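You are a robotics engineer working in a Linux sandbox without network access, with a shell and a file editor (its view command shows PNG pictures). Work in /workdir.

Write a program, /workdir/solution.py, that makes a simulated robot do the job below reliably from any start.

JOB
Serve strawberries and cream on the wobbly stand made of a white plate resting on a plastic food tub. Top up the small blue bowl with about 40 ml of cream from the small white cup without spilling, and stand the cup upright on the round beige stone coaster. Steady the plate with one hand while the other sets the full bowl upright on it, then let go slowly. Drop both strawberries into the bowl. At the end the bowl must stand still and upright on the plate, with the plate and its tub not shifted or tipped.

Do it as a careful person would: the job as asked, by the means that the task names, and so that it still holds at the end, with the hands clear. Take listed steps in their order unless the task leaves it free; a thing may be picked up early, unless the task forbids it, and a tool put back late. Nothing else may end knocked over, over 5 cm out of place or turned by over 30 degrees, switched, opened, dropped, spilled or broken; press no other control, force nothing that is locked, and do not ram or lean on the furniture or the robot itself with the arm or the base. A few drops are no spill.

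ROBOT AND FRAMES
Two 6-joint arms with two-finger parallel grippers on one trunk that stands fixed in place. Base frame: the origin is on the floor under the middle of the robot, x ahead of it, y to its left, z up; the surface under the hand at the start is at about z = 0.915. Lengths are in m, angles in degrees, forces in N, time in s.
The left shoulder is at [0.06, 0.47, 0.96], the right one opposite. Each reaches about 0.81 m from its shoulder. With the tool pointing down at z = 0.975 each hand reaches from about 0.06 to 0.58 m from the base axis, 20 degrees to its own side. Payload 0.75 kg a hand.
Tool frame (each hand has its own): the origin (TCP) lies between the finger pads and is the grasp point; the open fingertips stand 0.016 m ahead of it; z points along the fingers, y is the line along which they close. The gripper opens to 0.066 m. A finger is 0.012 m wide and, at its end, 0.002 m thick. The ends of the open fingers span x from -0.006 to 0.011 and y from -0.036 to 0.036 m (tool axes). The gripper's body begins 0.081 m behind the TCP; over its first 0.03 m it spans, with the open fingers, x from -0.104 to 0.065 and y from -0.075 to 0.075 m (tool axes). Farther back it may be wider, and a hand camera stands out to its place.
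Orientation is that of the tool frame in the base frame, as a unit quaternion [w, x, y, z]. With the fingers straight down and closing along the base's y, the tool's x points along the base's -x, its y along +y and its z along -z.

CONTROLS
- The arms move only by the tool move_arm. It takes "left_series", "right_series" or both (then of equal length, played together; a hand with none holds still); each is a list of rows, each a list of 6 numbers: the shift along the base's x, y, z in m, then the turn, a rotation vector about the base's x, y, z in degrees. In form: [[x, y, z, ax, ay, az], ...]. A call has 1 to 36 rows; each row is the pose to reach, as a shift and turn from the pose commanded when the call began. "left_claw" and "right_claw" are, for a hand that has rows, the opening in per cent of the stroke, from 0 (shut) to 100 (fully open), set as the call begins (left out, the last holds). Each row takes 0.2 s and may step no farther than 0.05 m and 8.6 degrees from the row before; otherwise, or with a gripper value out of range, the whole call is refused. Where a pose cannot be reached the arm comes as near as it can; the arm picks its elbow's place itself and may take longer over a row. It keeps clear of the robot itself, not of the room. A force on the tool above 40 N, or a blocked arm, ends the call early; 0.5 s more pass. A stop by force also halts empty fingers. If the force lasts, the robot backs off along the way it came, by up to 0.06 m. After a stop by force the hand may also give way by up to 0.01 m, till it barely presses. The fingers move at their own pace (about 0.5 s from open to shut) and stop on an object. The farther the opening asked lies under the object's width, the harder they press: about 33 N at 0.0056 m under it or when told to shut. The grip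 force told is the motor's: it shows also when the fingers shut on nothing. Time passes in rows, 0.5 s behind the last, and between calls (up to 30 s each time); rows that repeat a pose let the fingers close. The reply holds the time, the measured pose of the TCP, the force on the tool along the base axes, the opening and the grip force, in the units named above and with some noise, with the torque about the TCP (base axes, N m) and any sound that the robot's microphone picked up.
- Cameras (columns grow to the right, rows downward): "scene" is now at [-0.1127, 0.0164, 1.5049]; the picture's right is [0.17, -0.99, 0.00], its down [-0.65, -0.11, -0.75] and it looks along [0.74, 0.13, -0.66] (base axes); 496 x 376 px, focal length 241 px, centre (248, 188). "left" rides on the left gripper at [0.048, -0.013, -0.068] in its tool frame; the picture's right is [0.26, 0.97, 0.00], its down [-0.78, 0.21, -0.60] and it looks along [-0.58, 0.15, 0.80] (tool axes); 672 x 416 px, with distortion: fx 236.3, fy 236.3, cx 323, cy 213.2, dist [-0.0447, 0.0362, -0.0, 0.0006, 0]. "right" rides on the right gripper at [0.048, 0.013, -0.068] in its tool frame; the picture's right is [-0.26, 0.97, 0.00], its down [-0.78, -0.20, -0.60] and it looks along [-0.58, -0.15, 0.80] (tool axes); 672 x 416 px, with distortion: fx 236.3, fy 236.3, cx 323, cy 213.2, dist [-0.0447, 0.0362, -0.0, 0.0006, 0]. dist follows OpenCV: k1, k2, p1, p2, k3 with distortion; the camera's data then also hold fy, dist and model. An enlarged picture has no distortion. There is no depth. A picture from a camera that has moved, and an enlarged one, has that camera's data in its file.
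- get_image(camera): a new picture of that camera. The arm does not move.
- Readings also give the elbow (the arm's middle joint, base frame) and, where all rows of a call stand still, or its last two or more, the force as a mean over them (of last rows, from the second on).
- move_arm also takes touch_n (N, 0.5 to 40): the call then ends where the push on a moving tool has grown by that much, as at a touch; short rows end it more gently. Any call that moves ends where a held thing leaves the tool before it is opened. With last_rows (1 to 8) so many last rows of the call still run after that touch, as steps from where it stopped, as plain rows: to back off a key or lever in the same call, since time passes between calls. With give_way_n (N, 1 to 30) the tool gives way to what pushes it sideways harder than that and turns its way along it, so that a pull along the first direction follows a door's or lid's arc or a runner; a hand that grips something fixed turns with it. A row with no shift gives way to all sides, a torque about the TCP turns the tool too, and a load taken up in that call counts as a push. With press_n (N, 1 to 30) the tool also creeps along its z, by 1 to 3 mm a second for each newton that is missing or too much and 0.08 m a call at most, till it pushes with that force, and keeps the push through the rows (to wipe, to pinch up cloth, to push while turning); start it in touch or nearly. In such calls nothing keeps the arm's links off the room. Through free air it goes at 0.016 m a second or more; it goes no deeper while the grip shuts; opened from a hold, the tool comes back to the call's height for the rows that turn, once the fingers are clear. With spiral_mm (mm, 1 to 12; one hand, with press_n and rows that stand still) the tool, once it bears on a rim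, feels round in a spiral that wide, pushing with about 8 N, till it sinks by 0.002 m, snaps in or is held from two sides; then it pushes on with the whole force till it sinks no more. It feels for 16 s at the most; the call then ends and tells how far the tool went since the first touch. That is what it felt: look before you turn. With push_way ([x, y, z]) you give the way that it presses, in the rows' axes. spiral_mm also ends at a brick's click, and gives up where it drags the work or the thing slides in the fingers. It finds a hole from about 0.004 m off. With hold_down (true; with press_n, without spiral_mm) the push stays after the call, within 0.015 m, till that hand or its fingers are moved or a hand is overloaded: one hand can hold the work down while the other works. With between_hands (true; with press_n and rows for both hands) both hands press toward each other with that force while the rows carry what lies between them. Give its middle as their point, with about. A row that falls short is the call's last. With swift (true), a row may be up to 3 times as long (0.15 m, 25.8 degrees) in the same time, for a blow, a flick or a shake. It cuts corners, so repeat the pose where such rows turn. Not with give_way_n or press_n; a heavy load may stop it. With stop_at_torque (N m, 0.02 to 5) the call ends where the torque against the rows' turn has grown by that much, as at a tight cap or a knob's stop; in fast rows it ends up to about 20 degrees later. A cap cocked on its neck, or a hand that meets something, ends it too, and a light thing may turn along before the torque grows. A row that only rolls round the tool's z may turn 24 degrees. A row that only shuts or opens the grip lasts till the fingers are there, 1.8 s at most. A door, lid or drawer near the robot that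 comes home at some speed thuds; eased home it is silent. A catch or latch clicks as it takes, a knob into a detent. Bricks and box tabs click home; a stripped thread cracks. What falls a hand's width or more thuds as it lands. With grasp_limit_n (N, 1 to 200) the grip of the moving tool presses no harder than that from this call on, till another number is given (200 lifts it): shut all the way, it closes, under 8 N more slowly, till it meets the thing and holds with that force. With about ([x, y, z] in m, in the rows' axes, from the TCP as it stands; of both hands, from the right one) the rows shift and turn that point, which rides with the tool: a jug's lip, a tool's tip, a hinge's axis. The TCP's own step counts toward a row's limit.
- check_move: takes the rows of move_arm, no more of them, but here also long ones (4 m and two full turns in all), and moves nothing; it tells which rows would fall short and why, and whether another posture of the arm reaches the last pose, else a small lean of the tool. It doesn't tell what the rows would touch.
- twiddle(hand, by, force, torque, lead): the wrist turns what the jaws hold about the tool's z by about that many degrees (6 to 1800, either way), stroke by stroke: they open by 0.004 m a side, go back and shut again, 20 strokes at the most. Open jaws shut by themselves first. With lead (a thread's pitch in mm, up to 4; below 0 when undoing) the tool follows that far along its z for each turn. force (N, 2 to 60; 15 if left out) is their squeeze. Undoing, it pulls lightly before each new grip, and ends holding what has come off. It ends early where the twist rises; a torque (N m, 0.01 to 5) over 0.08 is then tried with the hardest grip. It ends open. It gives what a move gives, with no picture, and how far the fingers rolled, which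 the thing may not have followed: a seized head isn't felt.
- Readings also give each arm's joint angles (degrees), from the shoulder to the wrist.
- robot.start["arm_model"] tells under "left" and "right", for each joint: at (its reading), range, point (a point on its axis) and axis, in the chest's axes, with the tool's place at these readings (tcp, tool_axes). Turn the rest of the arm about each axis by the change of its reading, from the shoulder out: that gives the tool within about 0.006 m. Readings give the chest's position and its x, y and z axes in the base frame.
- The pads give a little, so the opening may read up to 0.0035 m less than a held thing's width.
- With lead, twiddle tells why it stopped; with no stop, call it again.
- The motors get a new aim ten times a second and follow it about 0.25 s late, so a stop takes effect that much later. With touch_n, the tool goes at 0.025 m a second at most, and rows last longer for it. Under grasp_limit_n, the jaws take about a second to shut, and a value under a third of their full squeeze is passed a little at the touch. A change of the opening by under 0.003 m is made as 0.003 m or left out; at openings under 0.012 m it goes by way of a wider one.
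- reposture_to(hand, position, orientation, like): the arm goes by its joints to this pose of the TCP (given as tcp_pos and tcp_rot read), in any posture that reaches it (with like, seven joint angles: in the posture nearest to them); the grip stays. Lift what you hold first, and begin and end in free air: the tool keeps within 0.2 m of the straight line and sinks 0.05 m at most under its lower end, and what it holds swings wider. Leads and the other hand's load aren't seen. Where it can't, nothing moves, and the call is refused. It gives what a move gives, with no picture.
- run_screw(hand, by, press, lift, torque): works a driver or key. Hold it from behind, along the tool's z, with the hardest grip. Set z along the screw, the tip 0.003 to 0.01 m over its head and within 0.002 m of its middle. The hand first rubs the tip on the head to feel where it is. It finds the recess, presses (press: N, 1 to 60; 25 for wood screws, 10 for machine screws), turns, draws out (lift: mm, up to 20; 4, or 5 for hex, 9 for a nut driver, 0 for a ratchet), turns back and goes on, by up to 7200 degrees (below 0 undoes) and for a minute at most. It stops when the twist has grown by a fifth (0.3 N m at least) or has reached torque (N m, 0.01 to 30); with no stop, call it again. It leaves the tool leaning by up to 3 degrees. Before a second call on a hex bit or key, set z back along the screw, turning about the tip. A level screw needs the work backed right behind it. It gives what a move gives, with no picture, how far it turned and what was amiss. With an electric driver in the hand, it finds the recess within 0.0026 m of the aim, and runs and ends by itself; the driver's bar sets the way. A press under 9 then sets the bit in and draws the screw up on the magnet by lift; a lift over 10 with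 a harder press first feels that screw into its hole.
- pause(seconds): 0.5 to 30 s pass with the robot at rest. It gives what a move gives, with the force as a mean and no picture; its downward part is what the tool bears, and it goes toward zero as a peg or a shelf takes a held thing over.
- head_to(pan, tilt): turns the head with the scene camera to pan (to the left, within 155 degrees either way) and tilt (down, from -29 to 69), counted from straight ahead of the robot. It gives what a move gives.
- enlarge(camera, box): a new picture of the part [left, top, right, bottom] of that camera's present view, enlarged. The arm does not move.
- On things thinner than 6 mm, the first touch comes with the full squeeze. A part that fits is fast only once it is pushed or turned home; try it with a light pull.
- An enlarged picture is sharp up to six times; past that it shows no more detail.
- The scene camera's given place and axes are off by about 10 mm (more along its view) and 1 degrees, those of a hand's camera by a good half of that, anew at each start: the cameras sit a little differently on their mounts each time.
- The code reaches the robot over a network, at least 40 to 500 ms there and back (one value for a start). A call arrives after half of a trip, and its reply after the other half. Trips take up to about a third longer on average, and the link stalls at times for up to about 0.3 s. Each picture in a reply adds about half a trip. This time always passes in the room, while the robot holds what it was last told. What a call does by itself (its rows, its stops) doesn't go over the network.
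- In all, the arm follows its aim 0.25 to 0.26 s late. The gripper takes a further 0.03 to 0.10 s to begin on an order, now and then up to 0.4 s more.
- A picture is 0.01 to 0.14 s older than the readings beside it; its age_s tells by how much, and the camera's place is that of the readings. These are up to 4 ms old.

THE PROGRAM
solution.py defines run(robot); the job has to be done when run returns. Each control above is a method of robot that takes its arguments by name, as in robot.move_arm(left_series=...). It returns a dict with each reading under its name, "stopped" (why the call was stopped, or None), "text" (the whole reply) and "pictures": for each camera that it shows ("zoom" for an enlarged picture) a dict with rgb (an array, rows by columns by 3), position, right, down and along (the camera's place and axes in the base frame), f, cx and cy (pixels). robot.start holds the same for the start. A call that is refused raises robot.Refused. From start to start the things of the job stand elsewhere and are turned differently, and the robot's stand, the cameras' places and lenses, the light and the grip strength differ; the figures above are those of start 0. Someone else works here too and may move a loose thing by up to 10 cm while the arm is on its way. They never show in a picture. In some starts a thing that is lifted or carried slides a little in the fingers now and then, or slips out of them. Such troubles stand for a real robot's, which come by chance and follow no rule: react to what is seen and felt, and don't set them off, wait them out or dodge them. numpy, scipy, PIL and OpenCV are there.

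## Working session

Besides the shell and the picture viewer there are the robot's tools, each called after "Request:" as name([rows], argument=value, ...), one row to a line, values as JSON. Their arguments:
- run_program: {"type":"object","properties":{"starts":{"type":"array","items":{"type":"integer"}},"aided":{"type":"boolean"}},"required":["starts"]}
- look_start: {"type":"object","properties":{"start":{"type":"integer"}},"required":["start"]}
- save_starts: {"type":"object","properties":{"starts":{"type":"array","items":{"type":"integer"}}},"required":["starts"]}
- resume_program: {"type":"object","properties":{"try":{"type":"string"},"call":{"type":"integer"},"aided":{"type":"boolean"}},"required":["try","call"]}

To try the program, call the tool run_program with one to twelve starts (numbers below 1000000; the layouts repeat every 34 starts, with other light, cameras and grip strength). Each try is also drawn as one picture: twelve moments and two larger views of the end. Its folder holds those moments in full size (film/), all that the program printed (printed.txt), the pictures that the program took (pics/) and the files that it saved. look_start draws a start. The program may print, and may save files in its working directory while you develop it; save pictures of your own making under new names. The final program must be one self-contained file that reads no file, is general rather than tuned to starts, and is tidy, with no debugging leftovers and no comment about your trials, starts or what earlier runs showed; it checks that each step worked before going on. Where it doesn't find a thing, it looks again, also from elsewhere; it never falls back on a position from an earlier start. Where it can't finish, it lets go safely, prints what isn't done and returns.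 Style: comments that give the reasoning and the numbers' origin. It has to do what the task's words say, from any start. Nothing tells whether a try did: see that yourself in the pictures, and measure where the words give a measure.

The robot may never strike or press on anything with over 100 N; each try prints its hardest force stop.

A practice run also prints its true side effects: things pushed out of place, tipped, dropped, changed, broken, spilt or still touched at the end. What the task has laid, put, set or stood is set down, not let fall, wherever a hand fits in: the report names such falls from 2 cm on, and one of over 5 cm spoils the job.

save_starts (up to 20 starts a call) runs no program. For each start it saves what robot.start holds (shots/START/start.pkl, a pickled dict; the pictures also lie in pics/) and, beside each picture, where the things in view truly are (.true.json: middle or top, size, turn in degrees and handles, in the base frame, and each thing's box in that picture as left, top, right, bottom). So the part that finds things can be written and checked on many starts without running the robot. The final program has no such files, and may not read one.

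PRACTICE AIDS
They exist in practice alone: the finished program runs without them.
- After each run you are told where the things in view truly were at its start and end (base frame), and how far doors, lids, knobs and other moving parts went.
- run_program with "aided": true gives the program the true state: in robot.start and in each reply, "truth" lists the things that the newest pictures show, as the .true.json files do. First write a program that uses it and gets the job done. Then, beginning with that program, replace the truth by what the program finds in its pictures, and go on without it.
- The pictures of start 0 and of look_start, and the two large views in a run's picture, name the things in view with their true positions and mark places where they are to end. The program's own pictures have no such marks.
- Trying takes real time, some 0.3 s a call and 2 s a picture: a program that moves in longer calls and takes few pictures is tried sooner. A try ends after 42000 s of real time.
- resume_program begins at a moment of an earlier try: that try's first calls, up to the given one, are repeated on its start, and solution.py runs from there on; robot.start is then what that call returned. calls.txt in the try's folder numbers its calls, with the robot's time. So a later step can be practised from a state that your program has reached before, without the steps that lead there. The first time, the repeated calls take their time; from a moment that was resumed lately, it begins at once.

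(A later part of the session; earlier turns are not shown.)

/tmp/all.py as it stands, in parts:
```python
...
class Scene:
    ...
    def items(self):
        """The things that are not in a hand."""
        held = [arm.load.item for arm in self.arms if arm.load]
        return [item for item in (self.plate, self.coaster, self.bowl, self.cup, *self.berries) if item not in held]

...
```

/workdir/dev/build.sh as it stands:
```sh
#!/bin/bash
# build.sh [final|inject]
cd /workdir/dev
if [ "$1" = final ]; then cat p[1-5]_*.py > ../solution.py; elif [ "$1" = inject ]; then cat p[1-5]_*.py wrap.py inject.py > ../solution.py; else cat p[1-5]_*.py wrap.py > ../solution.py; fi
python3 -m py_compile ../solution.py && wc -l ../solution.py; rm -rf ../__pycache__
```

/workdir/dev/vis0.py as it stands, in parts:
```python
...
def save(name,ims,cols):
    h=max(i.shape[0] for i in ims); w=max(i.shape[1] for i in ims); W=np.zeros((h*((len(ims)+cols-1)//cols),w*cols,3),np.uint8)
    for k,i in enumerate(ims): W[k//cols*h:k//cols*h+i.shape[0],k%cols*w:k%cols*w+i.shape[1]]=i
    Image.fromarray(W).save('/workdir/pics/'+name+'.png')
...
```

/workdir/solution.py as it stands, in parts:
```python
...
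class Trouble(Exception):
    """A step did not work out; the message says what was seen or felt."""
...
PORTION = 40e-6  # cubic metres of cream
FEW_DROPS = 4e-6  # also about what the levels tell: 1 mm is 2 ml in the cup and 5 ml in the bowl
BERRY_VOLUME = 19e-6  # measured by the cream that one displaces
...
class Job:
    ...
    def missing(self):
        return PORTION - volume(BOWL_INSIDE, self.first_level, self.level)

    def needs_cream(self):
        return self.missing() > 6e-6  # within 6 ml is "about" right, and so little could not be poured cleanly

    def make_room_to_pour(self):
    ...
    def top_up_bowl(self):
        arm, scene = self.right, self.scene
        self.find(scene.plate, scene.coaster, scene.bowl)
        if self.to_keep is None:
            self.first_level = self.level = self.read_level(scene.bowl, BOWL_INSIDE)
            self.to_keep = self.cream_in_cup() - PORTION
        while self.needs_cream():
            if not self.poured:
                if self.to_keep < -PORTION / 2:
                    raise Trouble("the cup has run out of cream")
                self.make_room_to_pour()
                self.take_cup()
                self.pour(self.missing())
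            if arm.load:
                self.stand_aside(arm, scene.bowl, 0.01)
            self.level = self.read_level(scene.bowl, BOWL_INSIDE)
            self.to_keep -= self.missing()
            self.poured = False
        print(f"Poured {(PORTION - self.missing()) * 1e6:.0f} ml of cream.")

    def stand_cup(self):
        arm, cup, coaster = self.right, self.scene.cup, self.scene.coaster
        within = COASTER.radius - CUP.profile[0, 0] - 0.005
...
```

Request:
run_program(starts=[212,213,214,215,216,217,218,219,220,221,222,223])

```text
start 212: the program ran to its end; ended at 362 s after 221 calls; force stops 0; side effects: none; picture: runs/036_start212/film.png
truly, at the start (base frame, m): toothpick cup middle [0.589, -0.407, 0.94], turned 42.0 degrees; meal bowl middle [0.435, -0.265, 0.945], turned 142.0 degrees; sandstone coaster middle [0.57, -0.22, 0.918], turned 90.0 degrees; side plate middle [0.41, -0.09, 0.988], turned 90.0 degrees; hulled strawberry middle [0.37, 0.27, 0.933], turned 90.0 degrees; hulled strawberry middle [0.4, 0.15, 0.933], turned 90.0 degrees; bread roll middle [0.448, 0.48, 0.962]; coupon book middle [0.455, 0.515, 0.937], turned 74.0 degrees; crossword book middle [0.45, 0.485, 0.921], turned 78.0 degrees; food tub middle [0.41, -0.09, 0.945], turned 90.0 degrees
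truly, at the end (base frame, m): toothpick cup middle [0.584, -0.219, 0.947], turned 111.0 degrees; meal bowl middle [0.411, -0.087, 1.013], turned 151.0 degrees; sandstone coaster middle [0.57, -0.22, 0.918], turned 90.0 degrees; side plate middle [0.41, -0.089, 0.988], turned 90.0 degrees; hulled strawberry middle [0.415, -0.107, 1.017], turned 90.0 degrees; hulled strawberry middle [0.394, -0.082, 1.017], turned 30.0 degrees; television middle [0.41, -0.685, 1.093], turned 90.0 degrees; television cord middle [0.336, -0.641, 0.933]; television power button middle [0.41, -0.394, 1.005], slid to -0.0 (shut 0.0, open 0.002); bread roll middle [0.448, 0.48, 0.962]; television plug middle [0.305, -0.773, 0.994], turned -180.0 degrees; coupon book middle [0.455, 0.515, 0.937], turned 74.0 degrees; crossword book middle [0.45, 0.485, 0.921], turned 78.0 degrees
truly, parts that move: television power button slides from 0 (shut) to 2 (open) mm: -0 at the start, -0 to -0 on the way, -0 at the end; island linen top drawer slides from 0 (shut) to 400 (open) mm: 0 at the start, 0 to 0 on the way, 0 at the end; remote power button slides from 0 (shut) to 2 (open) mm: -0 at the start, -0 to -0 on the way, -0 at the end; island pan drawer slides from 0 (shut) to 400 (open) mm: 0 at the start, 0 to 0 on the way, 0 at the end
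Poured 41 ml of cream.
The strawberries and cream are served.

start 213: the program ran to its end; ended at 447 s after 251 calls; force stops 0; side effects: spilled 6 ml or g; something was spilt; picture: runs/036_start213/film.png
truly, at the start (base frame, m): toothpick cup middle [0.6, -0.34, 0.94], turned -22.0 degrees; meal bowl middle [0.42, -0.296, 0.945], turned 103.0 degrees; sandstone coaster middle [0.67, -0.22, 0.918], turned 90.0 degrees; side plate middle [0.51, -0.09, 0.988], turned 90.0 degrees; hulled strawberry middle [0.47, 0.27, 0.933], turned 90.0 degrees; hulled strawberry middle [0.5, 0.15, 0.933], turned 90.0 degrees; bread roll middle [0.548, 0.48, 0.962]; television power button middle [0.51, -0.394, 1.005], slid to -0.0 (shut 0.0, open 0.002); coupon book middle [0.555, 0.515, 0.937], turned 74.0 degrees; food tub middle [0.51, -0.09, 0.945], turned 90.0 degrees; crossword book middle [0.55, 0.485, 0.921], turned 78.0 degrees
truly, at the end (base frame, m): toothpick cup middle [0.673, -0.22, 0.947], turned -2.0 degrees; meal bowl middle [0.513, -0.087, 1.013], turned 136.0 degrees; sandstone coaster middle [0.67, -0.22, 0.918], turned 90.0 degrees; side plate middle [0.509, -0.089, 0.988], turned 90.0 degrees; hulled strawberry middle [0.496, -0.082, 1.017], turned 68.0 degrees; hulled strawberry middle [0.529, -0.085, 1.017], turned 28.0 degrees; television cord middle [0.436, -0.641, 0.933]; television middle [0.51, -0.685, 1.093], turned 90.0 degrees; bread roll middle [0.548, 0.48, 0.962]; coupon book middle [0.555, 0.515, 0.937], turned 74.0 degrees; crossword book middle [0.55, 0.485, 0.921], turned 78.0 degrees
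truly, parts that move: television power button slides from 0 (shut) to 2 (open) mm: -0 at the start, -0 to -0 on the way, -0 at the end; island linen top drawer slides from 0 (shut) to 400 (open) mm: 0 at the start, 0 to 0 on the way, 0 at the end; island pan drawer slides from 0 (shut) to 400 (open) mm: 0 at the start, 0 to 0 on the way, 0 at the end
Trouble: the right arm stopped: stopped in row 10 (right hand): the held thing left the tool; the commanded pose is now the measured one.
Poured 40 ml of cream.
The strawberries and cream are served.
Not as asked: about 6 ml of cream were spilt.

start 214: the simulator could not run this start; take another

start 215: the program ran to its end; ended at 428 s after 220 calls; force stops 0; side effects: none; picture: runs/036_start215/film.png
truly, at the start (base frame, m): toothpick cup middle [0.663, -0.364, 0.94], turned 33.0 degrees; meal bowl middle [0.442, -0.256, 0.945], turned 125.0 degrees; sandstone coaster middle [0.67, -0.22, 0.918], turned 90.0 degrees; side plate middle [0.51, -0.09, 0.988], turned 90.0 degrees; hulled strawberry middle [0.47, 0.27, 0.933], turned 90.0 degrees; hulled strawberry middle [0.5, 0.15, 0.933], turned 90.0 degrees; television plug middle [0.405, -0.774, 0.994], turned -180.0 degrees; television middle [0.511, -0.687, 1.093], turned 90.0 degrees; bread roll middle [0.548, 0.48, 0.962]; television cord middle [0.436, -0.642, 0.933]; coupon book middle [0.555, 0.515, 0.937], turned 74.0 degrees; crossword book middle [0.55, 0.485, 0.921], turned 78.0 degrees
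truly, at the end (base frame, m): toothpick cup middle [0.672, -0.22, 0.947], turned 100.0 degrees; meal bowl middle [0.513, -0.085, 1.013], turned 154.0 degrees; sandstone coaster middle [0.67, -0.22, 0.918], turned 90.0 degrees; side plate middle [0.51, -0.088, 0.988], turned 90.0 degrees; hulled strawberry middle [0.498, -0.078, 1.016], turned 88.0 degrees; hulled strawberry middle [0.529, -0.09, 1.016], turned -17.0 degrees; television cord middle [0.436, -0.642, 0.933]; television middle [0.511, -0.687, 1.093], turned 90.0 degrees; bread roll middle [0.548, 0.48, 0.962]; coupon book middle [0.555, 0.515, 0.937], turned 74.0 degrees; crossword book middle [0.55, 0.485, 0.921], turned 78.0 degrees
truly, parts that move: television power button slides from 0 (shut) to 2 (open) mm: -0 at the start, -0 to -0 on the way, -0 at the end; island linen top drawer slides from 0 (shut) to 400 (open) mm: 0 at the start, 0 to 0 on the way, 0 at the end; island pan drawer slides from 0 (shut) to 400 (open) mm: 0 at the start, 0 to 0 on the way, 0 at the end
Poured 40 ml of cream.
The strawberries and cream are served.

start 216: the program ran to its end; ended at 375 s after 237 calls; force stops 0; side effects: none; picture: runs/036_start216/film.png
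truly, at the start (base frame, m): toothpick cup middle [0.589, -0.252, 0.94], turned -54.0 degrees; meal bowl middle [0.401, -0.124, 0.945], turned 178.0 degrees; sandstone coaster middle [0.57, -0.12, 0.918], turned 90.0 degrees; side plate middle [0.41, 0.01, 0.988], turned 90.0 degrees; hulled strawberry middle [0.37, 0.37, 0.933], turned 90.0 degrees; hulled strawberry middle [0.4, 0.25, 0.933], turned 90.0 degrees; bread roll middle [0.448, 0.58, 0.962]; lid middle [0.41, 0.01, 0.973], turned 90.0 degrees; food tub middle [0.41, 0.01, 0.945], turned 90.0 degrees; crossword book middle [0.45, 0.585, 0.921], turned 78.0 degrees; coupon book middle [0.455, 0.615, 0.937], turned 74.0 degrees
truly, at the end (base frame, m): toothpick cup middle [0.574, -0.12, 0.947], turned 7.0 degrees; meal bowl middle [0.412, 0.014, 1.013], turned -152.0 degrees; sandstone coaster middle [0.57, -0.12, 0.918], turned 90.0 degrees; side plate middle [0.409, 0.011, 0.988], turned 90.0 degrees; hulled strawberry middle [0.401, 0.027, 1.017], turned 53.0 degrees; hulled strawberry middle [0.426, 0.001, 1.012], turned -13.0 degrees; television middle [0.41, -0.585, 1.093], turned 90.0 degrees; television plug middle [0.305, -0.673, 0.994], turned -180.0 degrees; television cord middle [0.336, -0.541, 0.933]; bread roll middle [0.448, 0.58, 0.962]; crossword book middle [0.45, 0.585, 0.921], turned 78.0 degrees; coupon book middle [0.455, 0.615, 0.937], turned 74.0 degrees
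truly, parts that move: television power button slides from 0 (shut) to 2 (open) mm: -0 at the start, -0 to -0 on the way, -0 at the end; island linen top drawer slides from 0 (shut) to 400 (open) mm: 0 at the start, 0 to 0 on the way, 0 at the end; island pan drawer slides from 0 (shut) to 400 (open) mm: 0 at the start, 0 to 0 on the way, 0 at the end
Poured 41 ml of cream.
The strawberries and cream are served.

start 217: the program ran to its end; ended at 459 s after 263 calls; force stops 0; side effects: none; picture: runs/036_start217/film.png
truly, at the start (base frame, m): toothpick cup middle [0.611, -0.333, 0.94], turned 11.0 degrees; meal bowl middle [0.419, -0.321, 0.945], turned 130.0 degrees; sandstone coaster middle [0.67, -0.22, 0.918], turned 90.0 degrees; side plate middle [0.51, -0.09, 0.988], turned 90.0 degrees; hulled strawberry middle [0.47, 0.27, 0.933], turned 90.0 degrees; hulled strawberry middle [0.5, 0.15, 0.933], turned 90.0 degrees; television plug middle [0.405, -0.774, 0.994], turned -180.0 degrees; television middle [0.51, -0.685, 1.093], turned 90.0 degrees; bread roll middle [0.548, 0.48, 0.962]; television cord middle [0.436, -0.642, 0.933]; coupon book middle [0.555, 0.515, 0.937], turned 74.0 degrees; crossword book middle [0.55, 0.485, 0.921], turned 78.0 degrees
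truly, at the end (base frame, m): toothpick cup middle [0.672, -0.22, 0.947], turned 89.0 degrees; meal bowl middle [0.506, -0.086, 1.013], turned 149.0 degrees; sandstone coaster middle [0.67, -0.22, 0.918], turned 90.0 degrees; side plate middle [0.51, -0.089, 0.988], turned 90.0 degrees; hulled strawberry middle [0.492, -0.075, 1.017], turned 89.0 degrees; hulled strawberry middle [0.519, -0.103, 1.016], turned 89.0 degrees; television cord middle [0.436, -0.642, 0.933]; television middle [0.51, -0.685, 1.093], turned 90.0 degrees; bread roll middle [0.548, 0.48, 0.962]; coupon book middle [0.555, 0.515, 0.937], turned 74.0 degrees; crossword book middle [0.55, 0.485, 0.921], turned 78.0 degrees
truly, parts that move: television power button slides from 0 (shut) to 2 (open) mm: -0 at the start, -0 to -0 on the way, -0 at the end; island linen top drawer slides from 0 (shut) to 400 (open) mm: 0 at the start, 0 to 0 on the way, 0 at the end; island pan drawer slides from 0 (shut) to 400 (open) mm: 0 at the start, 0 to 0 on the way, 0 at the end
Poured 40 ml of cream.
Trouble: the bowl has slid in the fingers.
The strawberries and cream are served.

start 218: the program ran to its end; ended at 432 s after 243 calls; force stops 0; side effects: spilled 23 ml or g; something was spilt; picture: runs/036_start218/film.png
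truly, at the start (base frame, m): toothpick cup middle [0.598, -0.3, 0.94], turned 40.0 degrees; meal bowl middle [0.415, -0.278, 0.945], turned 177.0 degrees; sandstone coaster middle [0.57, -0.17, 0.918], turned 90.0 degrees; side plate middle [0.41, -0.04, 0.988], turned 90.0 degrees; hulled strawberry middle [0.37, 0.32, 0.933], turned 90.0 degrees; hulled strawberry middle [0.4, 0.2, 0.933], turned 90.0 degrees; television plug middle [0.305, -0.723, 0.994], turned -180.0 degrees; television middle [0.411, -0.635, 1.093], turned 90.0 degrees; bread roll middle [0.448, 0.53, 0.962]; television cord middle [0.337, -0.592, 0.933]; coupon book middle [0.455, 0.565, 0.937], turned 74.0 degrees; crossword book middle [0.45, 0.535, 0.921], turned 78.0 degrees; soda maker middle [0.473, -1.04, 1.12], turned 90.0 degrees
truly, at the end (base frame, m): toothpick cup middle [0.577, -0.18, 0.947], turned 93.0 degrees; meal bowl middle [0.412, -0.036, 1.013], turned -137.0 degrees; sandstone coaster middle [0.57, -0.17, 0.918], turned 90.0 degrees; side plate middle [0.41, -0.039, 0.988], turned 90.0 degrees; hulled strawberry middle [0.413, -0.053, 1.012], turned 85.0 degrees; hulled strawberry middle [0.409, -0.017, 1.012], turned 83.0 degrees; television middle [0.411, -0.635, 1.093], turned 90.0 degrees; television cord middle [0.337, -0.592, 0.933]; television plug middle [0.305, -0.723, 0.994], turned -180.0 degrees; bread roll middle [0.448, 0.53, 0.962]; coupon book middle [0.455, 0.565, 0.937], turned 74.0 degrees; crossword book middle [0.45, 0.535, 0.921], turned 78.0 degrees
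truly, parts that move: television power button slides from 0 (shut) to 2 (open) mm: -0 at the start, -0 to -0 on the way, -0 at the end; island linen top drawer slides from 0 (shut) to 400 (open) mm: 0 at the start, 0 to 0 on the way, 0 at the end; island pan drawer slides from 0 (shut) to 400 (open) mm: 0 at the start, 0 to 0 on the way, 0 at the end
Poured 40 ml of cream.
Trouble: the right arm stopped: stopped in row 11 (right hand): the held thing left the tool; the commanded pose is now the measured one.
The strawberries and cream are served.
Not as asked: about 25 ml of cream were spilt.

start 219: the program ran to its end; ended at 427 s after 206 calls; force stops 0; side effects: none; picture: runs/036_start219/film.png
truly, at the start (base frame, m): toothpick cup middle [0.605, -0.229, 0.94], turned -11.0 degrees; meal bowl middle [0.311, -0.202, 0.945], turned 52.0 degrees; sandstone coaster middle [0.57, -0.12, 0.918], turned 90.0 degrees; side plate middle [0.41, 0.01, 0.988], turned 90.0 degrees; hulled strawberry middle [0.37, 0.37, 0.933], turned 90.0 degrees; hulled strawberry middle [0.4, 0.25, 0.933], turned 90.0 degrees; television power button middle [0.41, -0.294, 1.005], slid to -0.0 (shut 0.0, open 0.002); food tub middle [0.41, 0.01, 0.945], turned 90.0 degrees; wrapped straw middle [0.57, 0.19, 0.918], turned 82.0 degrees
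truly, at the end (base frame, m): toothpick cup middle [0.572, -0.12, 0.947], turned 49.0 degrees; meal bowl middle [0.413, 0.015, 1.013], turned 70.0 degrees; sandstone coaster middle [0.57, -0.12, 0.918], turned 90.0 degrees; side plate middle [0.41, 0.011, 0.988], turned 90.0 degrees; hulled strawberry middle [0.4, 0.026, 1.017], turned 54.0 degrees; hulled strawberry middle [0.432, 0.005, 1.012], turned -10.0 degrees; television middle [0.41, -0.585, 1.093], turned 90.0 degrees; television plug middle [0.305, -0.674, 0.994], turned -180.0 degrees; television cord middle [0.336, -0.542, 0.933]; bread roll middle [0.448, 0.58, 0.962]; television power button middle [0.41, -0.294, 1.005], slid to -0.0 (shut 0.0, open 0.002); crossword book middle [0.45, 0.585, 0.921], turned 78.0 degrees; coupon book middle [0.455, 0.615, 0.937], turned 74.0 degrees
truly, parts that move: television power button slides from 0 (shut) to 2 (open) mm: -0 at the start, -0 to -0 on the way, -0 at the end; island linen top drawer slides from 0 (shut) to 400 (open) mm: 0 at the start, 0 to 0 on the way, 0 at the end; island pan drawer slides from 0 (shut) to 400 (open) mm: 0 at the start, 0 to 0 on the way, 0 at the end
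Poured 41 ml of cream.
The strawberries and cream are served.

start 220: the program ran to its end; ended at 319 s after 182 calls; force stops 0; side effects: spilled 20 ml or g; something was spilt; picture: runs/036_start220/film.png
truly, at the start (base frame, m): toothpick cup middle [0.581, -0.221, 0.94], turned 24.0 degrees; meal bowl middle [0.302, -0.12, 0.945], turned 88.0 degrees; sandstone coaster middle [0.57, -0.12, 0.918], turned 90.0 degrees; side plate middle [0.41, 0.01, 0.988], turned 90.0 degrees; hulled strawberry middle [0.37, 0.37, 0.933], turned 90.0 degrees; hulled strawberry middle [0.4, 0.25, 0.933], turned 90.0 degrees; television power button middle [0.41, -0.294, 1.005], slid to -0.0 (shut 0.0, open 0.002); food tub middle [0.41, 0.01, 0.945], turned 90.0 degrees; wrapped straw middle [0.57, 0.19, 0.918], turned 82.0 degrees
truly, at the end (base frame, m): toothpick cup middle [0.354, -0.23, 0.94], turned 21.0 degrees; meal bowl middle [0.302, -0.12, 0.945], turned 88.0 degrees; sandstone coaster middle [0.57, -0.12, 0.918], turned 90.0 degrees; side plate middle [0.41, 0.01, 0.988], turned 90.0 degrees; hulled strawberry middle [0.37, 0.37, 0.933], turned 90.0 degrees; hulled strawberry middle [0.4, 0.25, 0.933], turned 90.0 degrees; television middle [0.41, -0.585, 1.093], turned 90.0 degrees; television plug middle [0.305, -0.674, 0.994], turned -180.0 degrees; television cord middle [0.336, -0.542, 0.933]; bread roll middle [0.448, 0.58, 0.962]; television power button middle [0.41, -0.294, 1.005], slid to -0.0 (shut 0.0, open 0.002); crossword book middle [0.45, 0.585, 0.921], turned 78.0 degrees; coupon book middle [0.455, 0.615, 0.937], turned 74.0 degrees
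truly, parts that move: television power button slides from 0 (shut) to 2 (open) mm: -0 at the start, -0 to -0 on the way, -0 at the end; island linen top drawer slides from 0 (shut) to 400 (open) mm: 0 at the start, 0 to 0 on the way, 0 at the end
Trouble: the right arm stopped: stopped in row 13 (right hand): the held thing left the tool; the commanded pose is now the measured one.
Trouble: the cup has run out of cream.
Trouble: the cup has run out of cream.
Trouble: the cup has run out of cream.
Trouble: the cup has run out of cream.
Trouble: the cup has run out of cream.
Not done: topping up the bowl, standing the cup on the coaster, setting the bowl on the plate, dropping the first strawberry in, dropping the second strawberry in, checking the result.
Not as asked: about 20 ml of cream were spilt.

start 221: the program ran to its end; ended at 407 s after 229 calls; force stops 0; side effects: none; picture: runs/036_start221/film.png
truly, at the start (base frame, m): toothpick cup middle [0.628, -0.326, 0.94], turned 0.0 degrees; meal bowl middle [0.514, -0.252, 0.945], turned 36.0 degrees; sandstone coaster middle [0.67, -0.22, 0.918], turned 90.0 degrees; side plate middle [0.51, -0.09, 0.988], turned 90.0 degrees; hulled strawberry middle [0.47, 0.27, 0.933], turned 90.0 degrees; hulled strawberry middle [0.5, 0.15, 0.933], turned 90.0 degrees; television plug middle [0.405, -0.774, 0.994], turned -180.0 degrees; television middle [0.51, -0.685, 1.093], turned 90.0 degrees; bread roll middle [0.548, 0.48, 0.962]; television cord middle [0.436, -0.642, 0.933]; coupon book middle [0.555, 0.515, 0.937], turned 74.0 degrees; crossword book middle [0.55, 0.485, 0.921], turned 78.0 degrees
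truly, at the end (base frame, m): toothpick cup middle [0.671, -0.22, 0.947], turned 63.0 degrees; meal bowl middle [0.511, -0.087, 1.013], turned 60.0 degrees; sandstone coaster middle [0.67, -0.22, 0.918], turned 90.0 degrees; side plate middle [0.509, -0.089, 0.988], turned 90.0 degrees; hulled strawberry middle [0.494, -0.08, 1.016], turned 37.0 degrees; hulled strawberry middle [0.523, -0.103, 1.011], turned 30.0 degrees; television cord middle [0.436, -0.642, 0.933]; television middle [0.51, -0.685, 1.093], turned 90.0 degrees; bread roll middle [0.548, 0.48, 0.962]; coupon book middle [0.555, 0.515, 0.937], turned 74.0 degrees; crossword book middle [0.55, 0.485, 0.921], turned 78.0 degrees
truly, parts that move: television power button slides from 0 (shut) to 2 (open) mm: -0 at the start, -0 to -0 on the way, -0 at the end; island linen top drawer slides from 0 (shut) to 400 (open) mm: 0 at the start, 0 to 0 on the way, 0 at the end; island pan drawer slides from 0 (shut) to 400 (open) mm: 0 at the start, 0 to 0 on the way, 0 at the end
Poured 39 ml of cream.
The strawberries and cream are served.

start 222: the program ran to its end; ended at 439 s after 230 calls; force stops 0; side effects: none; picture: runs/036_start222/film.png
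truly, at the start (base frame, m): toothpick cup middle [0.575, -0.379, 0.94], turned -4.0 degrees; meal bowl middle [0.402, -0.295, 0.945], turned 7.0 degrees; sandstone coaster middle [0.57, -0.22, 0.918], turned 90.0 degrees; side plate middle [0.41, -0.09, 0.988], turned 90.0 degrees; hulled strawberry middle [0.37, 0.27, 0.933], turned 90.0 degrees; hulled strawberry middle [0.4, 0.15, 0.933], turned 90.0 degrees; bread roll middle [0.448, 0.48, 0.962]; coupon book middle [0.455, 0.515, 0.937], turned 74.0 degrees; crossword book middle [0.45, 0.485, 0.921], turned 78.0 degrees; food tub middle [0.41, -0.09, 0.945], turned 90.0 degrees
truly, at the end (base frame, m): toothpick cup middle [0.572, -0.22, 0.947], turned 72.0 degrees; meal bowl middle [0.411, -0.088, 1.013], turned 23.0 degrees; sandstone coaster middle [0.57, -0.22, 0.918], turned 90.0 degrees; side plate middle [0.411, -0.089, 0.988], turned 90.0 degrees; hulled strawberry middle [0.422, -0.103, 1.016], turned 60.0 degrees; hulled strawberry middle [0.399, -0.076, 1.017], turned 56.0 degrees; television middle [0.41, -0.685, 1.093], turned 90.0 degrees; television cord middle [0.336, -0.642, 0.933]; bread roll middle [0.448, 0.48, 0.962]; television plug middle [0.305, -0.774, 0.994], turned -180.0 degrees; coupon book middle [0.455, 0.515, 0.937], turned 74.0 degrees; crossword book middle [0.45, 0.485, 0.921], turned 78.0 degrees
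truly, parts that move: television power button slides from 0 (shut) to 2 (open) mm: -0 at the start, -0 to -0 on the way, -0 at the end; island linen top drawer slides from 0 (shut) to 400 (open) mm: 0 at the start, 0 to 0 on the way, 0 at the end; island pan drawer slides from 0 (shut) to 400 (open) mm: 0 at the start, 0 to 0 on the way, 0 at the end
Poured 39 ml of cream.
The strawberries and cream are served.

start 223: the program ran to its end; ended at 546 s after 281 calls; force stops 0; side effects: none; picture: runs/036_start223/film.png
truly, at the start (base frame, m): toothpick cup middle [0.593, -0.263, 0.94], turned -36.0 degrees; meal bowl middle [0.369, -0.134, 0.945], turned 76.0 degrees; sandstone coaster middle [0.57, -0.12, 0.918], turned 90.0 degrees; side plate middle [0.41, 0.01, 0.988], turned 90.0 degrees; hulled strawberry middle [0.37, 0.37, 0.933], turned 90.0 degrees; hulled strawberry middle [0.4, 0.25, 0.933], turned 90.0 degrees; television plug middle [0.305, -0.674, 0.994], turned -180.0 degrees; television middle [0.41, -0.585, 1.093], turned 90.0 degrees; television cord middle [0.336, -0.542, 0.933]; food tub middle [0.41, 0.01, 0.945], turned 90.0 degrees; soda maker middle [0.472, -0.99, 1.12], turned 90.0 degrees; wrapped straw middle [0.57, 0.19, 0.918], turned 82.0 degrees
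truly, at the end (base frame, m): toothpick cup middle [0.572, -0.119, 0.947], turned 38.0 degrees; meal bowl middle [0.411, 0.013, 1.013], turned 95.0 degrees; sandstone coaster middle [0.57, -0.12, 0.918], turned 90.0 degrees; side plate middle [0.41, 0.011, 0.988], turned 90.0 degrees; hulled strawberry middle [0.398, 0.027, 1.016], turned 2.0 degrees; hulled strawberry middle [0.414, -0.003, 1.012], turned 12.0 degrees; television middle [0.41, -0.585, 1.093], turned 90.0 degrees; television plug middle [0.305, -0.674, 0.994], turned -180.0 degrees; television cord middle [0.336, -0.542, 0.933]; bread roll middle [0.448, 0.58, 0.962]; crossword book middle [0.45, 0.585, 0.921], turned 78.0 degrees; coupon book middle [0.455, 0.615, 0.937], turned 74.0 degrees
truly, parts that move: television power button slides from 0 (shut) to 2 (open) mm: -0 at the start, -0 to -0 on the way, -0 at the end; island linen top drawer slides from 0 (shut) to 400 (open) mm: 0 at the start, 0 to 0 on the way, 0 at the end; island pan drawer slides from 0 (shut) to 400 (open) mm: 0 at the start, 0 to 0 on the way, 0 at the end
Poured 39 ml of cream.
Trouble: the bowl has slid in the fingers.
The strawberries and cream are served.
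```

```bash
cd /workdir
for d in runs/0{1[5-9],2*,3*}_start*; do if grep -q "left the tool\|not in the hand\|has slid" $d/printed.txt 2>/dev/null; then s=${d##*start}; echo "$(basename $d) L$((s%34)) $(grep -c INJECT $d/printed.txt) $(grep -o "row [0-9]* ([a-z]* hand): the held thing left\|the [a-z]* is not in the hand\|the [a-z]* has slid\|^Poured" $d/printed.txt | sed 's/: the held thing left/ LEFT/' | tr '\n' ';')"; fi; done; ls -d runs/0{1[5-9],2*,3*}_start* | wc -l
```

```text
016_start30 L30 0 Poured;row 10 (right hand) LEFT;the bowl is not in the hand;
017_start7 L7 0 row 12 (right hand) LEFT;
018_start36 L2 0 Poured;the strawberry is not in the hand;
018_start37 L3 0 Poured;the strawberry is not in the hand;
018_start38 L4 0 Poured;the strawberry is not in the hand;
018_start42 L8 0 row 15 (right hand) LEFT;
018_start43 L9 0 Poured;the strawberry is not in the hand;
018_start45 L11 0 Poured;the strawberry is not in the hand;
018_start46 L12 0 Poured;the strawberry is not in the hand;
018_start48 L14 0 Poured;the strawberry is not in the hand;
020_start13 L13 1 Poured;the strawberry is not in the hand;
020_start2 L2 1 the cup has slid;Poured;
020_start3 L3 1 Poured;the bowl has slid;
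020_start33 L33 1 the cup has slid;Poured;the bowl has slid;
020_start6 L6 1 the cup has slid;Poured;
020_start9 L9 1 Poured;the bowl has slid;the strawberry is not in the hand;
022_start13 L13 1 Poured;the bowl has slid;the strawberry is not in the hand;
022_start3 L3 1 Poured;the bowl has slid;
023_start3 L3 1 Poured;the bowl has slid;
023_start7 L7 1 the cup has slid;the cup has slid;the cup has slid;Poured;
023_start8 L8 1 Poured;the bowl has slid;
024_start25 L25 0 Poured;the bowl has slid;
024_start52 L18 0 row 10 (right hand) LEFT;row 16 (right hand) LEFT;
025_start62 L28 0 Poured;row 10 (right hand) LEFT;the bowl has slid;
025_start65 L31 0 the cup has slid;Poured;
030_start102 L0 0 the cup has slid;Poured;
030_start107 L5 0 Poured;row 10 (right hand) LEFT;
030_start67 L33 0 the cup has slid;Poured;row 8 (right hand) LEFT;
031_start110 L8 0 row 9 (right hand) LEFT;Poured;
031_start140 L4 0 Poured;the bowl has slid;
033_start75 L7 0 row 10 (right hand) LEFT;Poured;
034_start210 L6 0 Poured;row 24 (right hand) LEFT;
034_start211 L7 0 row 10 (right hand) LEFT;Poured;
035_start205 L1 1 the cup is not in the hand;Poured;
035_start206 L2 1 the cup is not in the hand;Poured;the bowl is not in the hand;
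035_start207 L3 1 Poured;the bowl is not in the hand;
035_start211 L7 1 the cup is not in the hand;Poured;the bowl is not in the hand;
035_start75 L7 1 the cup is not in the hand;Poured;the bowl is not in the hand;
036_start213 L9 0 row 10 (right hand) LEFT;Poured;
036_start217 L13 0 Poured;the bowl has slid;
036_start218 L14 0 Poured;row 11 (right hand) LEFT;
036_start220 L16 0 row 13 (right hand) LEFT;
036_start223 L19 0 Poured;the bowl has slid;
171
```

```bash
cd /workdir && python3 - <<'E'
from PIL import Image, ImageDraw
import glob,os
def calls(s):
    return [l.split() for l in open(f'runs/036_start{s}/calls.txt')]
for s in (213,218,220):
    c=calls(s); k=[i for i,x in enumerate(c) if x[3]=='reposture_to' and i>6]
    print(s,k,[' '.join((x[0],x[1],x[3][:4])) for x in c[k[0]-9:k[0]+3]])
    print(' '.join(os.path.basename(f)[:3] for f in sorted(glob.glob(f'runs/036_start{s}/pics/*_zoom.png'))))
E
```

```text
213 [48] ['40 48.5 enla', '41 51.5 move', '42 51.7 enla', '43 53.8 move', '44 53.9 enla', '45 56.7 move', '46 58.9 move', '47 59.7 move', '48 62.9 move', '49 63.7 repo', '50 64.6 move', '51 65.8 move']
011 012 013 014 015 016 017 018 019 020 021 022 023 025 026 027 032 033 034 039 040 041 042 043 044 045 048 050 053 067 068 069 070 072 073 074 075 081 082 083 084 088 090 093 100 107 108 109 113 114 118 123 127 128 129 131 132 142 148 149 150 153 154 155 159 160 161 163 166 169 173 174 180 181 183 185 191 194 198 199 200 206 207 228 232 233 234 236 239 249 251 258 261 262 264 267 277 280 286 287 288 289 290 291
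218 [132] ['124 205.1 move', '125 207.0 move', '126 207.8 move', '127 209.9 move', '128 211.6 move', '129 213.1 move', '130 213.3 enla', '131 216.9 move', '132 220.2 move', '133 221.2 repo', '134 222.0 move', '135 223.3 move']
011 012 013 014 015 016 017 018 019 020 022 023 024 025 026 027 032 033 034 039 040 041 042 043 046 048 055 059 060 062 063 067 068 071 076 080 081 082 083 085 086 096 103 104 105 107 111 112 113 117 118 119 122 124 127 132 134 143 144 145 146 148 150 158 168 169 170 171 172 173 174 175 178 179 180 181 183 185 187 195 197 200 201 202 206 207 228 231 232 233 235 243 245 252 255 256 259 261 270 272 278 279 280 281 282 283
220 [47] ['39 51.4 move', '40 51.5 enla', '41 53.7 move', '42 55.9 move', '43 56.7 move', '44 59.4 move', '45 59.4 enla', '46 61.8 move', '47 65.4 move', '48 66.3 repo', '49 67.1 move', '50 72.7 move']
011 012 013 014 015 016 017 018 019 020 021 022 023 024 025 027 031 032 033 034 039 040 041 042 044 047 053 064 065 066 067 068 069 070 071 074 075 076 077 078 081 082 083 090 091 092 093 094 097 099 107 111 112 113 114 118 119 122 128 132 133 134 135 139 140 141 142 147 148 152 160 162 165 166 167 168 169 171 173 174 175 176 177 179 182 183 184 185 186 188 190 191 192 193 194 199 201 211
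```

```bash
cd /workdir && python3 - <<'E'
from PIL import Image, ImageDraw
rows={213:['048','050','053','068','072','100'],218:['146','148','150','158','169','170'],220:['044','047','053','065','069','107']}
W,H=320,235
sheet=Image.new('RGB',(W*6,H*4))
for j,(s,names) in enumerate(list(rows.items())+[(220,['111','112','113','114','118','119'])]):
  for i,n in enumerate(names):
    im=Image.open(f'runs/036_start{s}/pics/{n}_zoom.png').convert('RGB'); im.thumbnail((W,H))
    d=ImageDraw.Draw(im); d.rectangle((0,0,60,14),fill='black'); d.text((2,2),f'{s}/{n}',fill='yellow')
    sheet.paste(im,(i*W,j*H))
sheet.save('pics/slips036.png')
E
for r in 017_start7 018_start42 024_start52 031_start110 025_start62 030_start107 030_start67; do echo "== $r"; grep -B7 -A1 "^.*STOPPED" runs/$r/log.txt | grep -v "f[0-9][0-9][0-9] \|error" | cut -c1-190 | head -18; done
```

```text
== 017_start7
[ 109.9 c73]       truth toothpick cup [ 389. -338. 1002.] tilt 17
[ 109.9 c73]     line r to [ 394.6 -345.5 1040.3] [20. 46.] miss [-0.1  0.   0.3] [ 0.3  0.2 -0.3]
[ 109.9 c73] == tuck left (real 779)
[ 109.9 c73] == stand_aside right bowl  (real 779)
[ 109.9 c73]     pick merit -0.61
[ 114.0 c74]       truth toothpick cup [ 391. -421.  940.] tilt 0
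[ 114.0 c74]       truth meal bowl [ 380. -343.  945.] tilt 0
[ 114.0 c74] STOPPED stopped in row 12 (right hand): the held thing left the tool; the commanded pose is now the measured one [(0.066, 0.0), (0.0, 24.1)]
[ 114.8 c75] TROUBLE in travel the right arm stopped: stopped in row 12 (right hand): the held thing left the tool; the commanded pose is now the measured one
== 018_start42
[ 108.3 c65]       truth toothpick cup [ 588. -406.  979.] tilt 1
[ 108.3 c65]     line r to [ 605.7 -399.2  994.5] [-60.  46.] miss [-0.3  0.8 -7.5] [ 0.2  0.6 -0.2]
[ 108.3 c66]     load 0.0562 slid 0.6 firm True [23.8  0.5 24.1] foot [ 605.4 -399.4  954.3] axis [ 0.6 -0.1]
[ 108.3 c66] == pour  (real 401)
[ 108.3 c66]     pick merit -0.09
[ 113.8 c67]       truth toothpick cup [ 591. -420.  942.] tilt 94
[ 113.8 c67] STOPPED stopped in row 15 (right hand): the held thing left the tool; the commanded pose is now the measured one [(0.0661, 0.1), (0.0, 25.3)]
[ 113.8 c67] SOUND heard: thud
== 024_start52
[  65.3 c43]     line r to [ 576.2 -386.8  992.9] [-53.  46.] miss [ 0.1  0.9 -5.2] [-0.   0.6  0.1]
[  65.3 c44]     load 0.059 slid 0.0 firm True [22.7 -0.3 23.7] foot [ 575.1 -385.7  955.4] axis [ 0.7 -0. ]
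[  65.3 c44] == pour  (real 203)
[  65.3 c44]     pick merit -0.28
[  65.3 c44] == carry_to right bowl   (real 204)
[  70.0 c45]       truth toothpick cup [ 560. -333.  943.] tilt 9
[  70.0 c45] STOPPED stopped in row 10 (right hand): the held thing left the tool; the commanded pose is now the measured one [(0.066, 0.0), (0.0, 24.9)]
[  71.0 c46]       truth toothpick cup [ 560. -328.  940.] tilt 0
--
[ 127.8 c72]     load 0.059 slid 0.0 firm True [20.8 -0.7 26.2] foot [ 559.7 -335.8  955. ] axis [0.6 0.1]
[ 127.8 c72] == pour  (real 507)
[ 127.8 c72]     pick merit -0.33
[ 127.8 c72] == carry_to right bowl   (real 508)
[ 127.8 c72] == vantage right bowl   (real 508)
[ 127.8 c72]     pick merit -0.65
[ 133.7 c73]       truth toothpick cup [ 485. -383.  940.] tilt 180
[ 133.7 c73] STOPPED stopped in row 16 (right hand): the held thing left the tool; the commanded pose is now the measured one [(0.066, 0.1), (0.0, 25.0)]
[ 133.7 c73] SOUND heard: thud
== 031_start110
[  64.4 c42]     line r to [ 584.1 -402.7  969.6] [-68.  46.] miss [-0.  -1.   0.1] [-0.3 -0.1  0. ]
[  68.0 c44]     line r to [ 592.1 -422.   948. ] [-68.  46.] miss [0.2 0.2 0.7] [ 0.1 -0.1 -0. ]
[  70.4 c45]       truth toothpick cup [ 590. -406.  940.] tilt 0
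[  70.4 c45]     grip r 0.0000 -> 0.0552 32.5 tcp [ 592.2 -422.1  948.3]
[  74.6 c47]       truth toothpick cup [ 591. -417.  940.] tilt 0
[  74.6 c47] STOPPED stopped in row 9 (right hand): the held thing left the tool; the commanded pose is now the measured one [(0.0661, 0.1), (0.0, 23.7)]
[  75.6 c48] TROUBLE in line the right arm stopped: stopped in row 9 (right hand): the held thing left the tool; the commanded pose is now the measured one
== 025_start62
[ 223.3 c138]       truth meal bowl [ 419. -301.  951.] tilt 1
[ 223.3 c138]     line r to [ 414.  -270.2  981.2] [25. 59.] miss [-1.2  0.2 -2.7] [ 0.2  0.5 -0.3]
[ 223.3 c139]     load 0.0055 slid 0.0 firm True [ 31.  -34.3  55.2] foot [ 438.2 -303.8  919.8] axis [ 0.5 -0. ]
[ 225.0 c140]       truth meal bowl [ 420. -301.  955.] tilt 1
[ 225.0 c140]     line r to [ 414.  -270.2  983.2] [25. 59.] miss [-0.6 -0.  -0.8] [ 0.2  0.6 -0.1]
[ 228.0 c141]       truth meal bowl [ 403. -275.  945.] tilt 0
[ 228.0 c141] STOPPED stopped in row 10 (right hand): the held thing left the tool; the commanded pose is now the measured one [(0.004, 11.4), (0.0, 23.2)]
[ 228.9 c142] TROUBLE in line the right arm stopped: stopped in row 10 (right hand): the held thing left the tool; the commanded pose is now the measured one
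== 030_start107
[ 336.5 c182]     line r to [ 477.4 -205.7  980.3] [24. 59.] miss [-0.   0.4  0. ] [ 0.1  0.1 -0. ]
[ 336.5 c183]       truth meal bowl [ 488. -250.  952.] tilt 3
[ 336.5 c183]     load 0.0033 slid 0.0 firm True [ 32.7 -29.9  54. ] foot [ 500.4 -236.4  921.8] axis [ 0.8 -2.1]
[ 338.8 c184]       truth meal bowl [ 491. -251.  953.] tilt 1
[ 338.8 c184]     line r to [ 480.3 -205.   982. ] [21. 59.] miss [ 0.1 -0.9 -1.5] [ 0.3  0.2 -0.2]
[ 342.0 c185]       truth meal bowl [ 495. -297.  945.] tilt 0
[ 342.0 c185] STOPPED stopped in row 10 (right hand): the held thing left the tool; the commanded pose is now the measured one [(0.0042, 6.9), (0.0, 22.3)]
[ 343.0 c186] TROUBLE in line the right arm stopped: stopped in row 10 (right hand): the held thing left the tool; the commanded pose is now the measured one
== 030_start67
[ 615.4 c483]       truth meal bowl [ 411. -180.  952.] tilt 2
[ 615.4 c483]     line r to [ 393.1 -157.1  982.3] [40. 59.] miss [-1.1 -0.7 -2.6] [-0.6  0.4  0. ]
[ 615.4 c484]     load 0.0055 slid 0.3 firm True [ 31.4 -33.7  55.1] foot [ 424.9 -182.1  921.9] axis [-0.4  1.9]
[ 617.6 c485]       truth meal bowl [ 415. -199.  956.] tilt 0
[ 617.6 c485]     line r to [ 395.3 -178.6  984.6] [42. 59.] miss [0.4 1.1 0.1] [-0.3  0.  -0. ]
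[ 620.4 c486]       truth meal bowl [ 418. -201.  945.] tilt 0
[ 620.4 c486] STOPPED stopped in row 8 (right hand): the held thing left the tool; the commanded pose is now the measured one [(0.0043, 10.8), (0.0, 23.8)]
[ 621.4 c487] TROUBLE in line the right arm stopped: stopped in row 8 (right hand): the held thing left the tool; the commanded pose is now the measured one
```

View /workdir/pics/slips036.png

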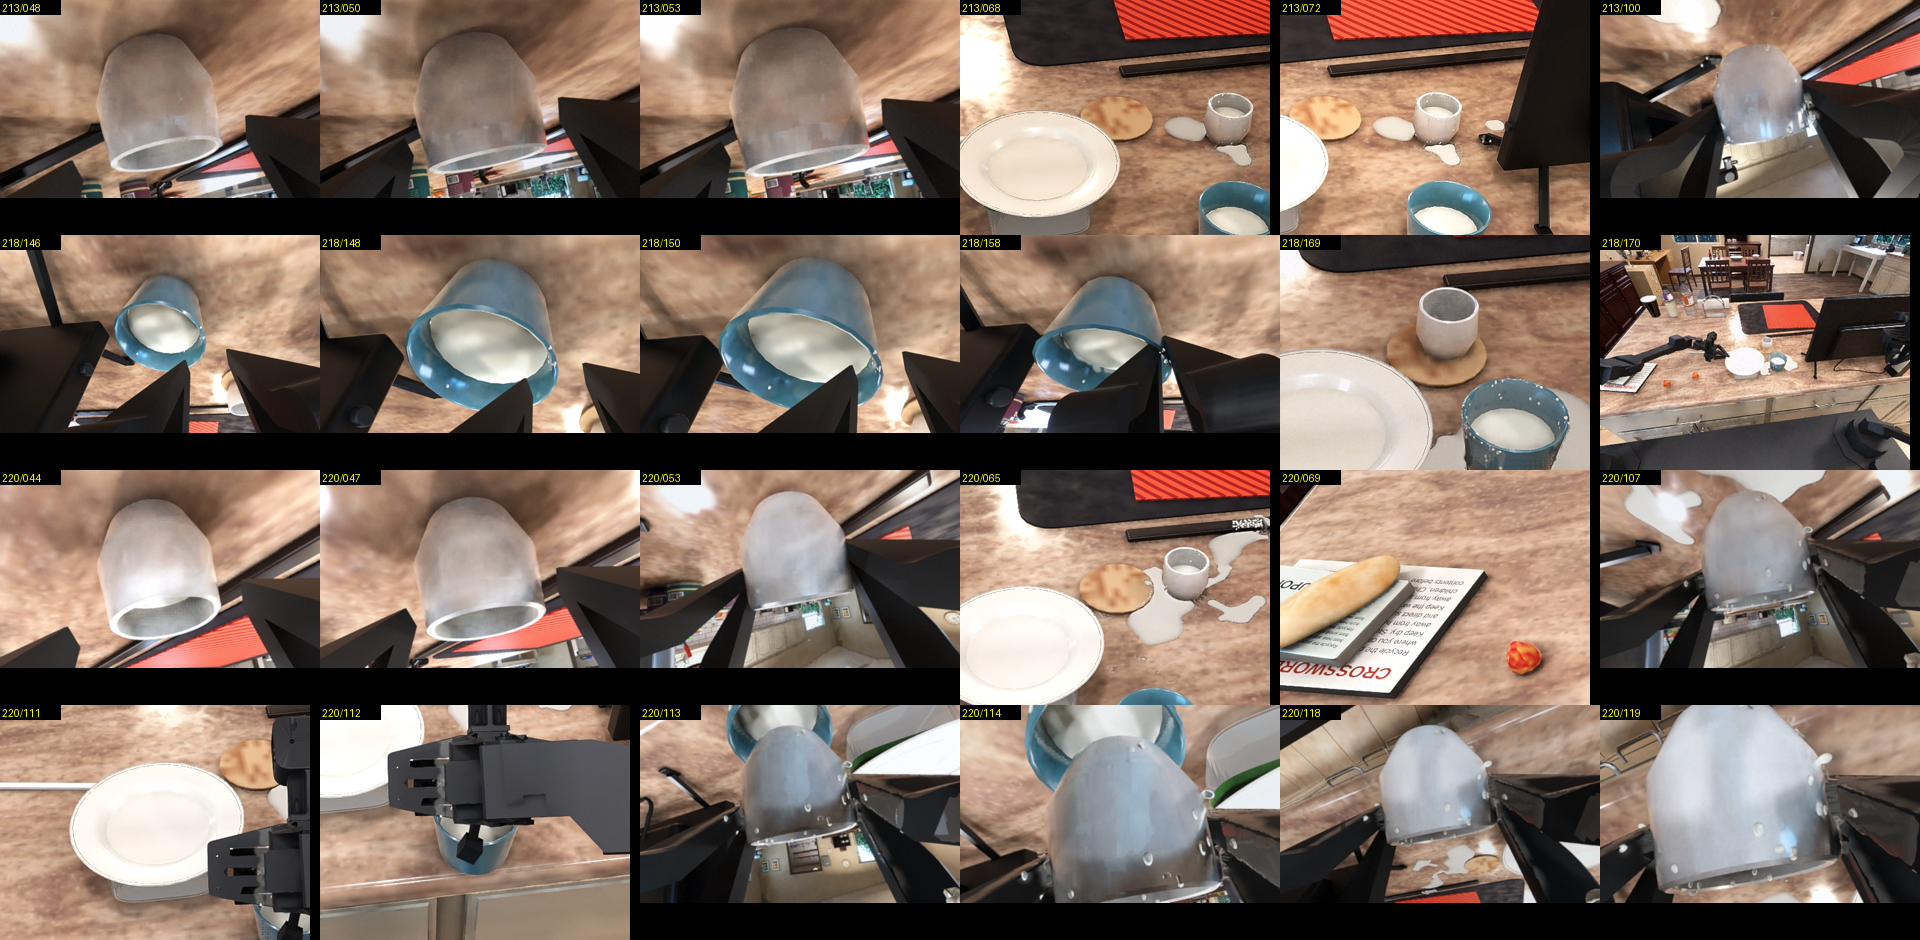

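```bash
cd /workdir/dev && mkdir -p old/c20 && cp p[1-5]_*.py inject.py old/c20/ && python3 - <<'E'
import glob
def sub(pattern, old, new):
    f, = glob.glob(pattern); s = open(f).read(); assert s.count(old) == 1, (f, old, s.count(old)); open(f, 'w').write(s.replace(old, new))
sub('p5_*.py', """FEW_DROPS = 4e-6""", """ABOUT = 6e-6  # so little short is "about" right, and could not be poured cleanly
FEW_DROPS = 4e-6""")
sub('p5_*.py', """        return self.missing() > 6e-6  # within 6 ml is "about" right, and so little could not be poured cleanly
""", """        \"\"\"Whether the bowl lacks cream that the cup still has.\"\"\"
        return self.missing() > ABOUT and self.to_keep + self.missing() > 0
""")
sub('p5_*.py', """                if self.to_keep < -PORTION / 2:
                    raise Trouble("the cup has run out of cream")
""", "")
sub('p5_*.py', """        print(f"Poured {(PORTION - self.missing()) * 1e6:.0f} ml of cream.")
""", """        print(f"Poured {(PORTION - self.missing()) * 1e6:.0f} ml of cream.")
        if self.missing() > ABOUT:
            print("Not as asked: the cup has run out of cream.")
""")
E
diff <(cat old/c20/p[1-5]_*.py) <(cat p[1-5]_*.py)
cat > inject.py <<'E'



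# ---- DEV ONLY: asks for more cream than the cup holds ----
PORTION = 64e-6
E
./build.sh inject
```

```text
1342a1343
> ABOUT = 6e-6  # so little short is "about" right, and could not be poured cleanly
1777c1778,1779
<         return self.missing() > 6e-6  # within 6 ml is "about" right, and so little could not be poured cleanly
---
>         """Whether the bowl lacks cream that the cup still has."""
>         return self.missing() > ABOUT and self.to_keep + self.missing() > 0
1809,1810d1810
<                 if self.to_keep < -PORTION / 2:
<                     raise Trouble("the cup has run out of cream")
1819a1820,1821
>         if self.missing() > ABOUT:
>             print("Not as asked: the cup has run out of cream.")
2221 ../solution.py
```

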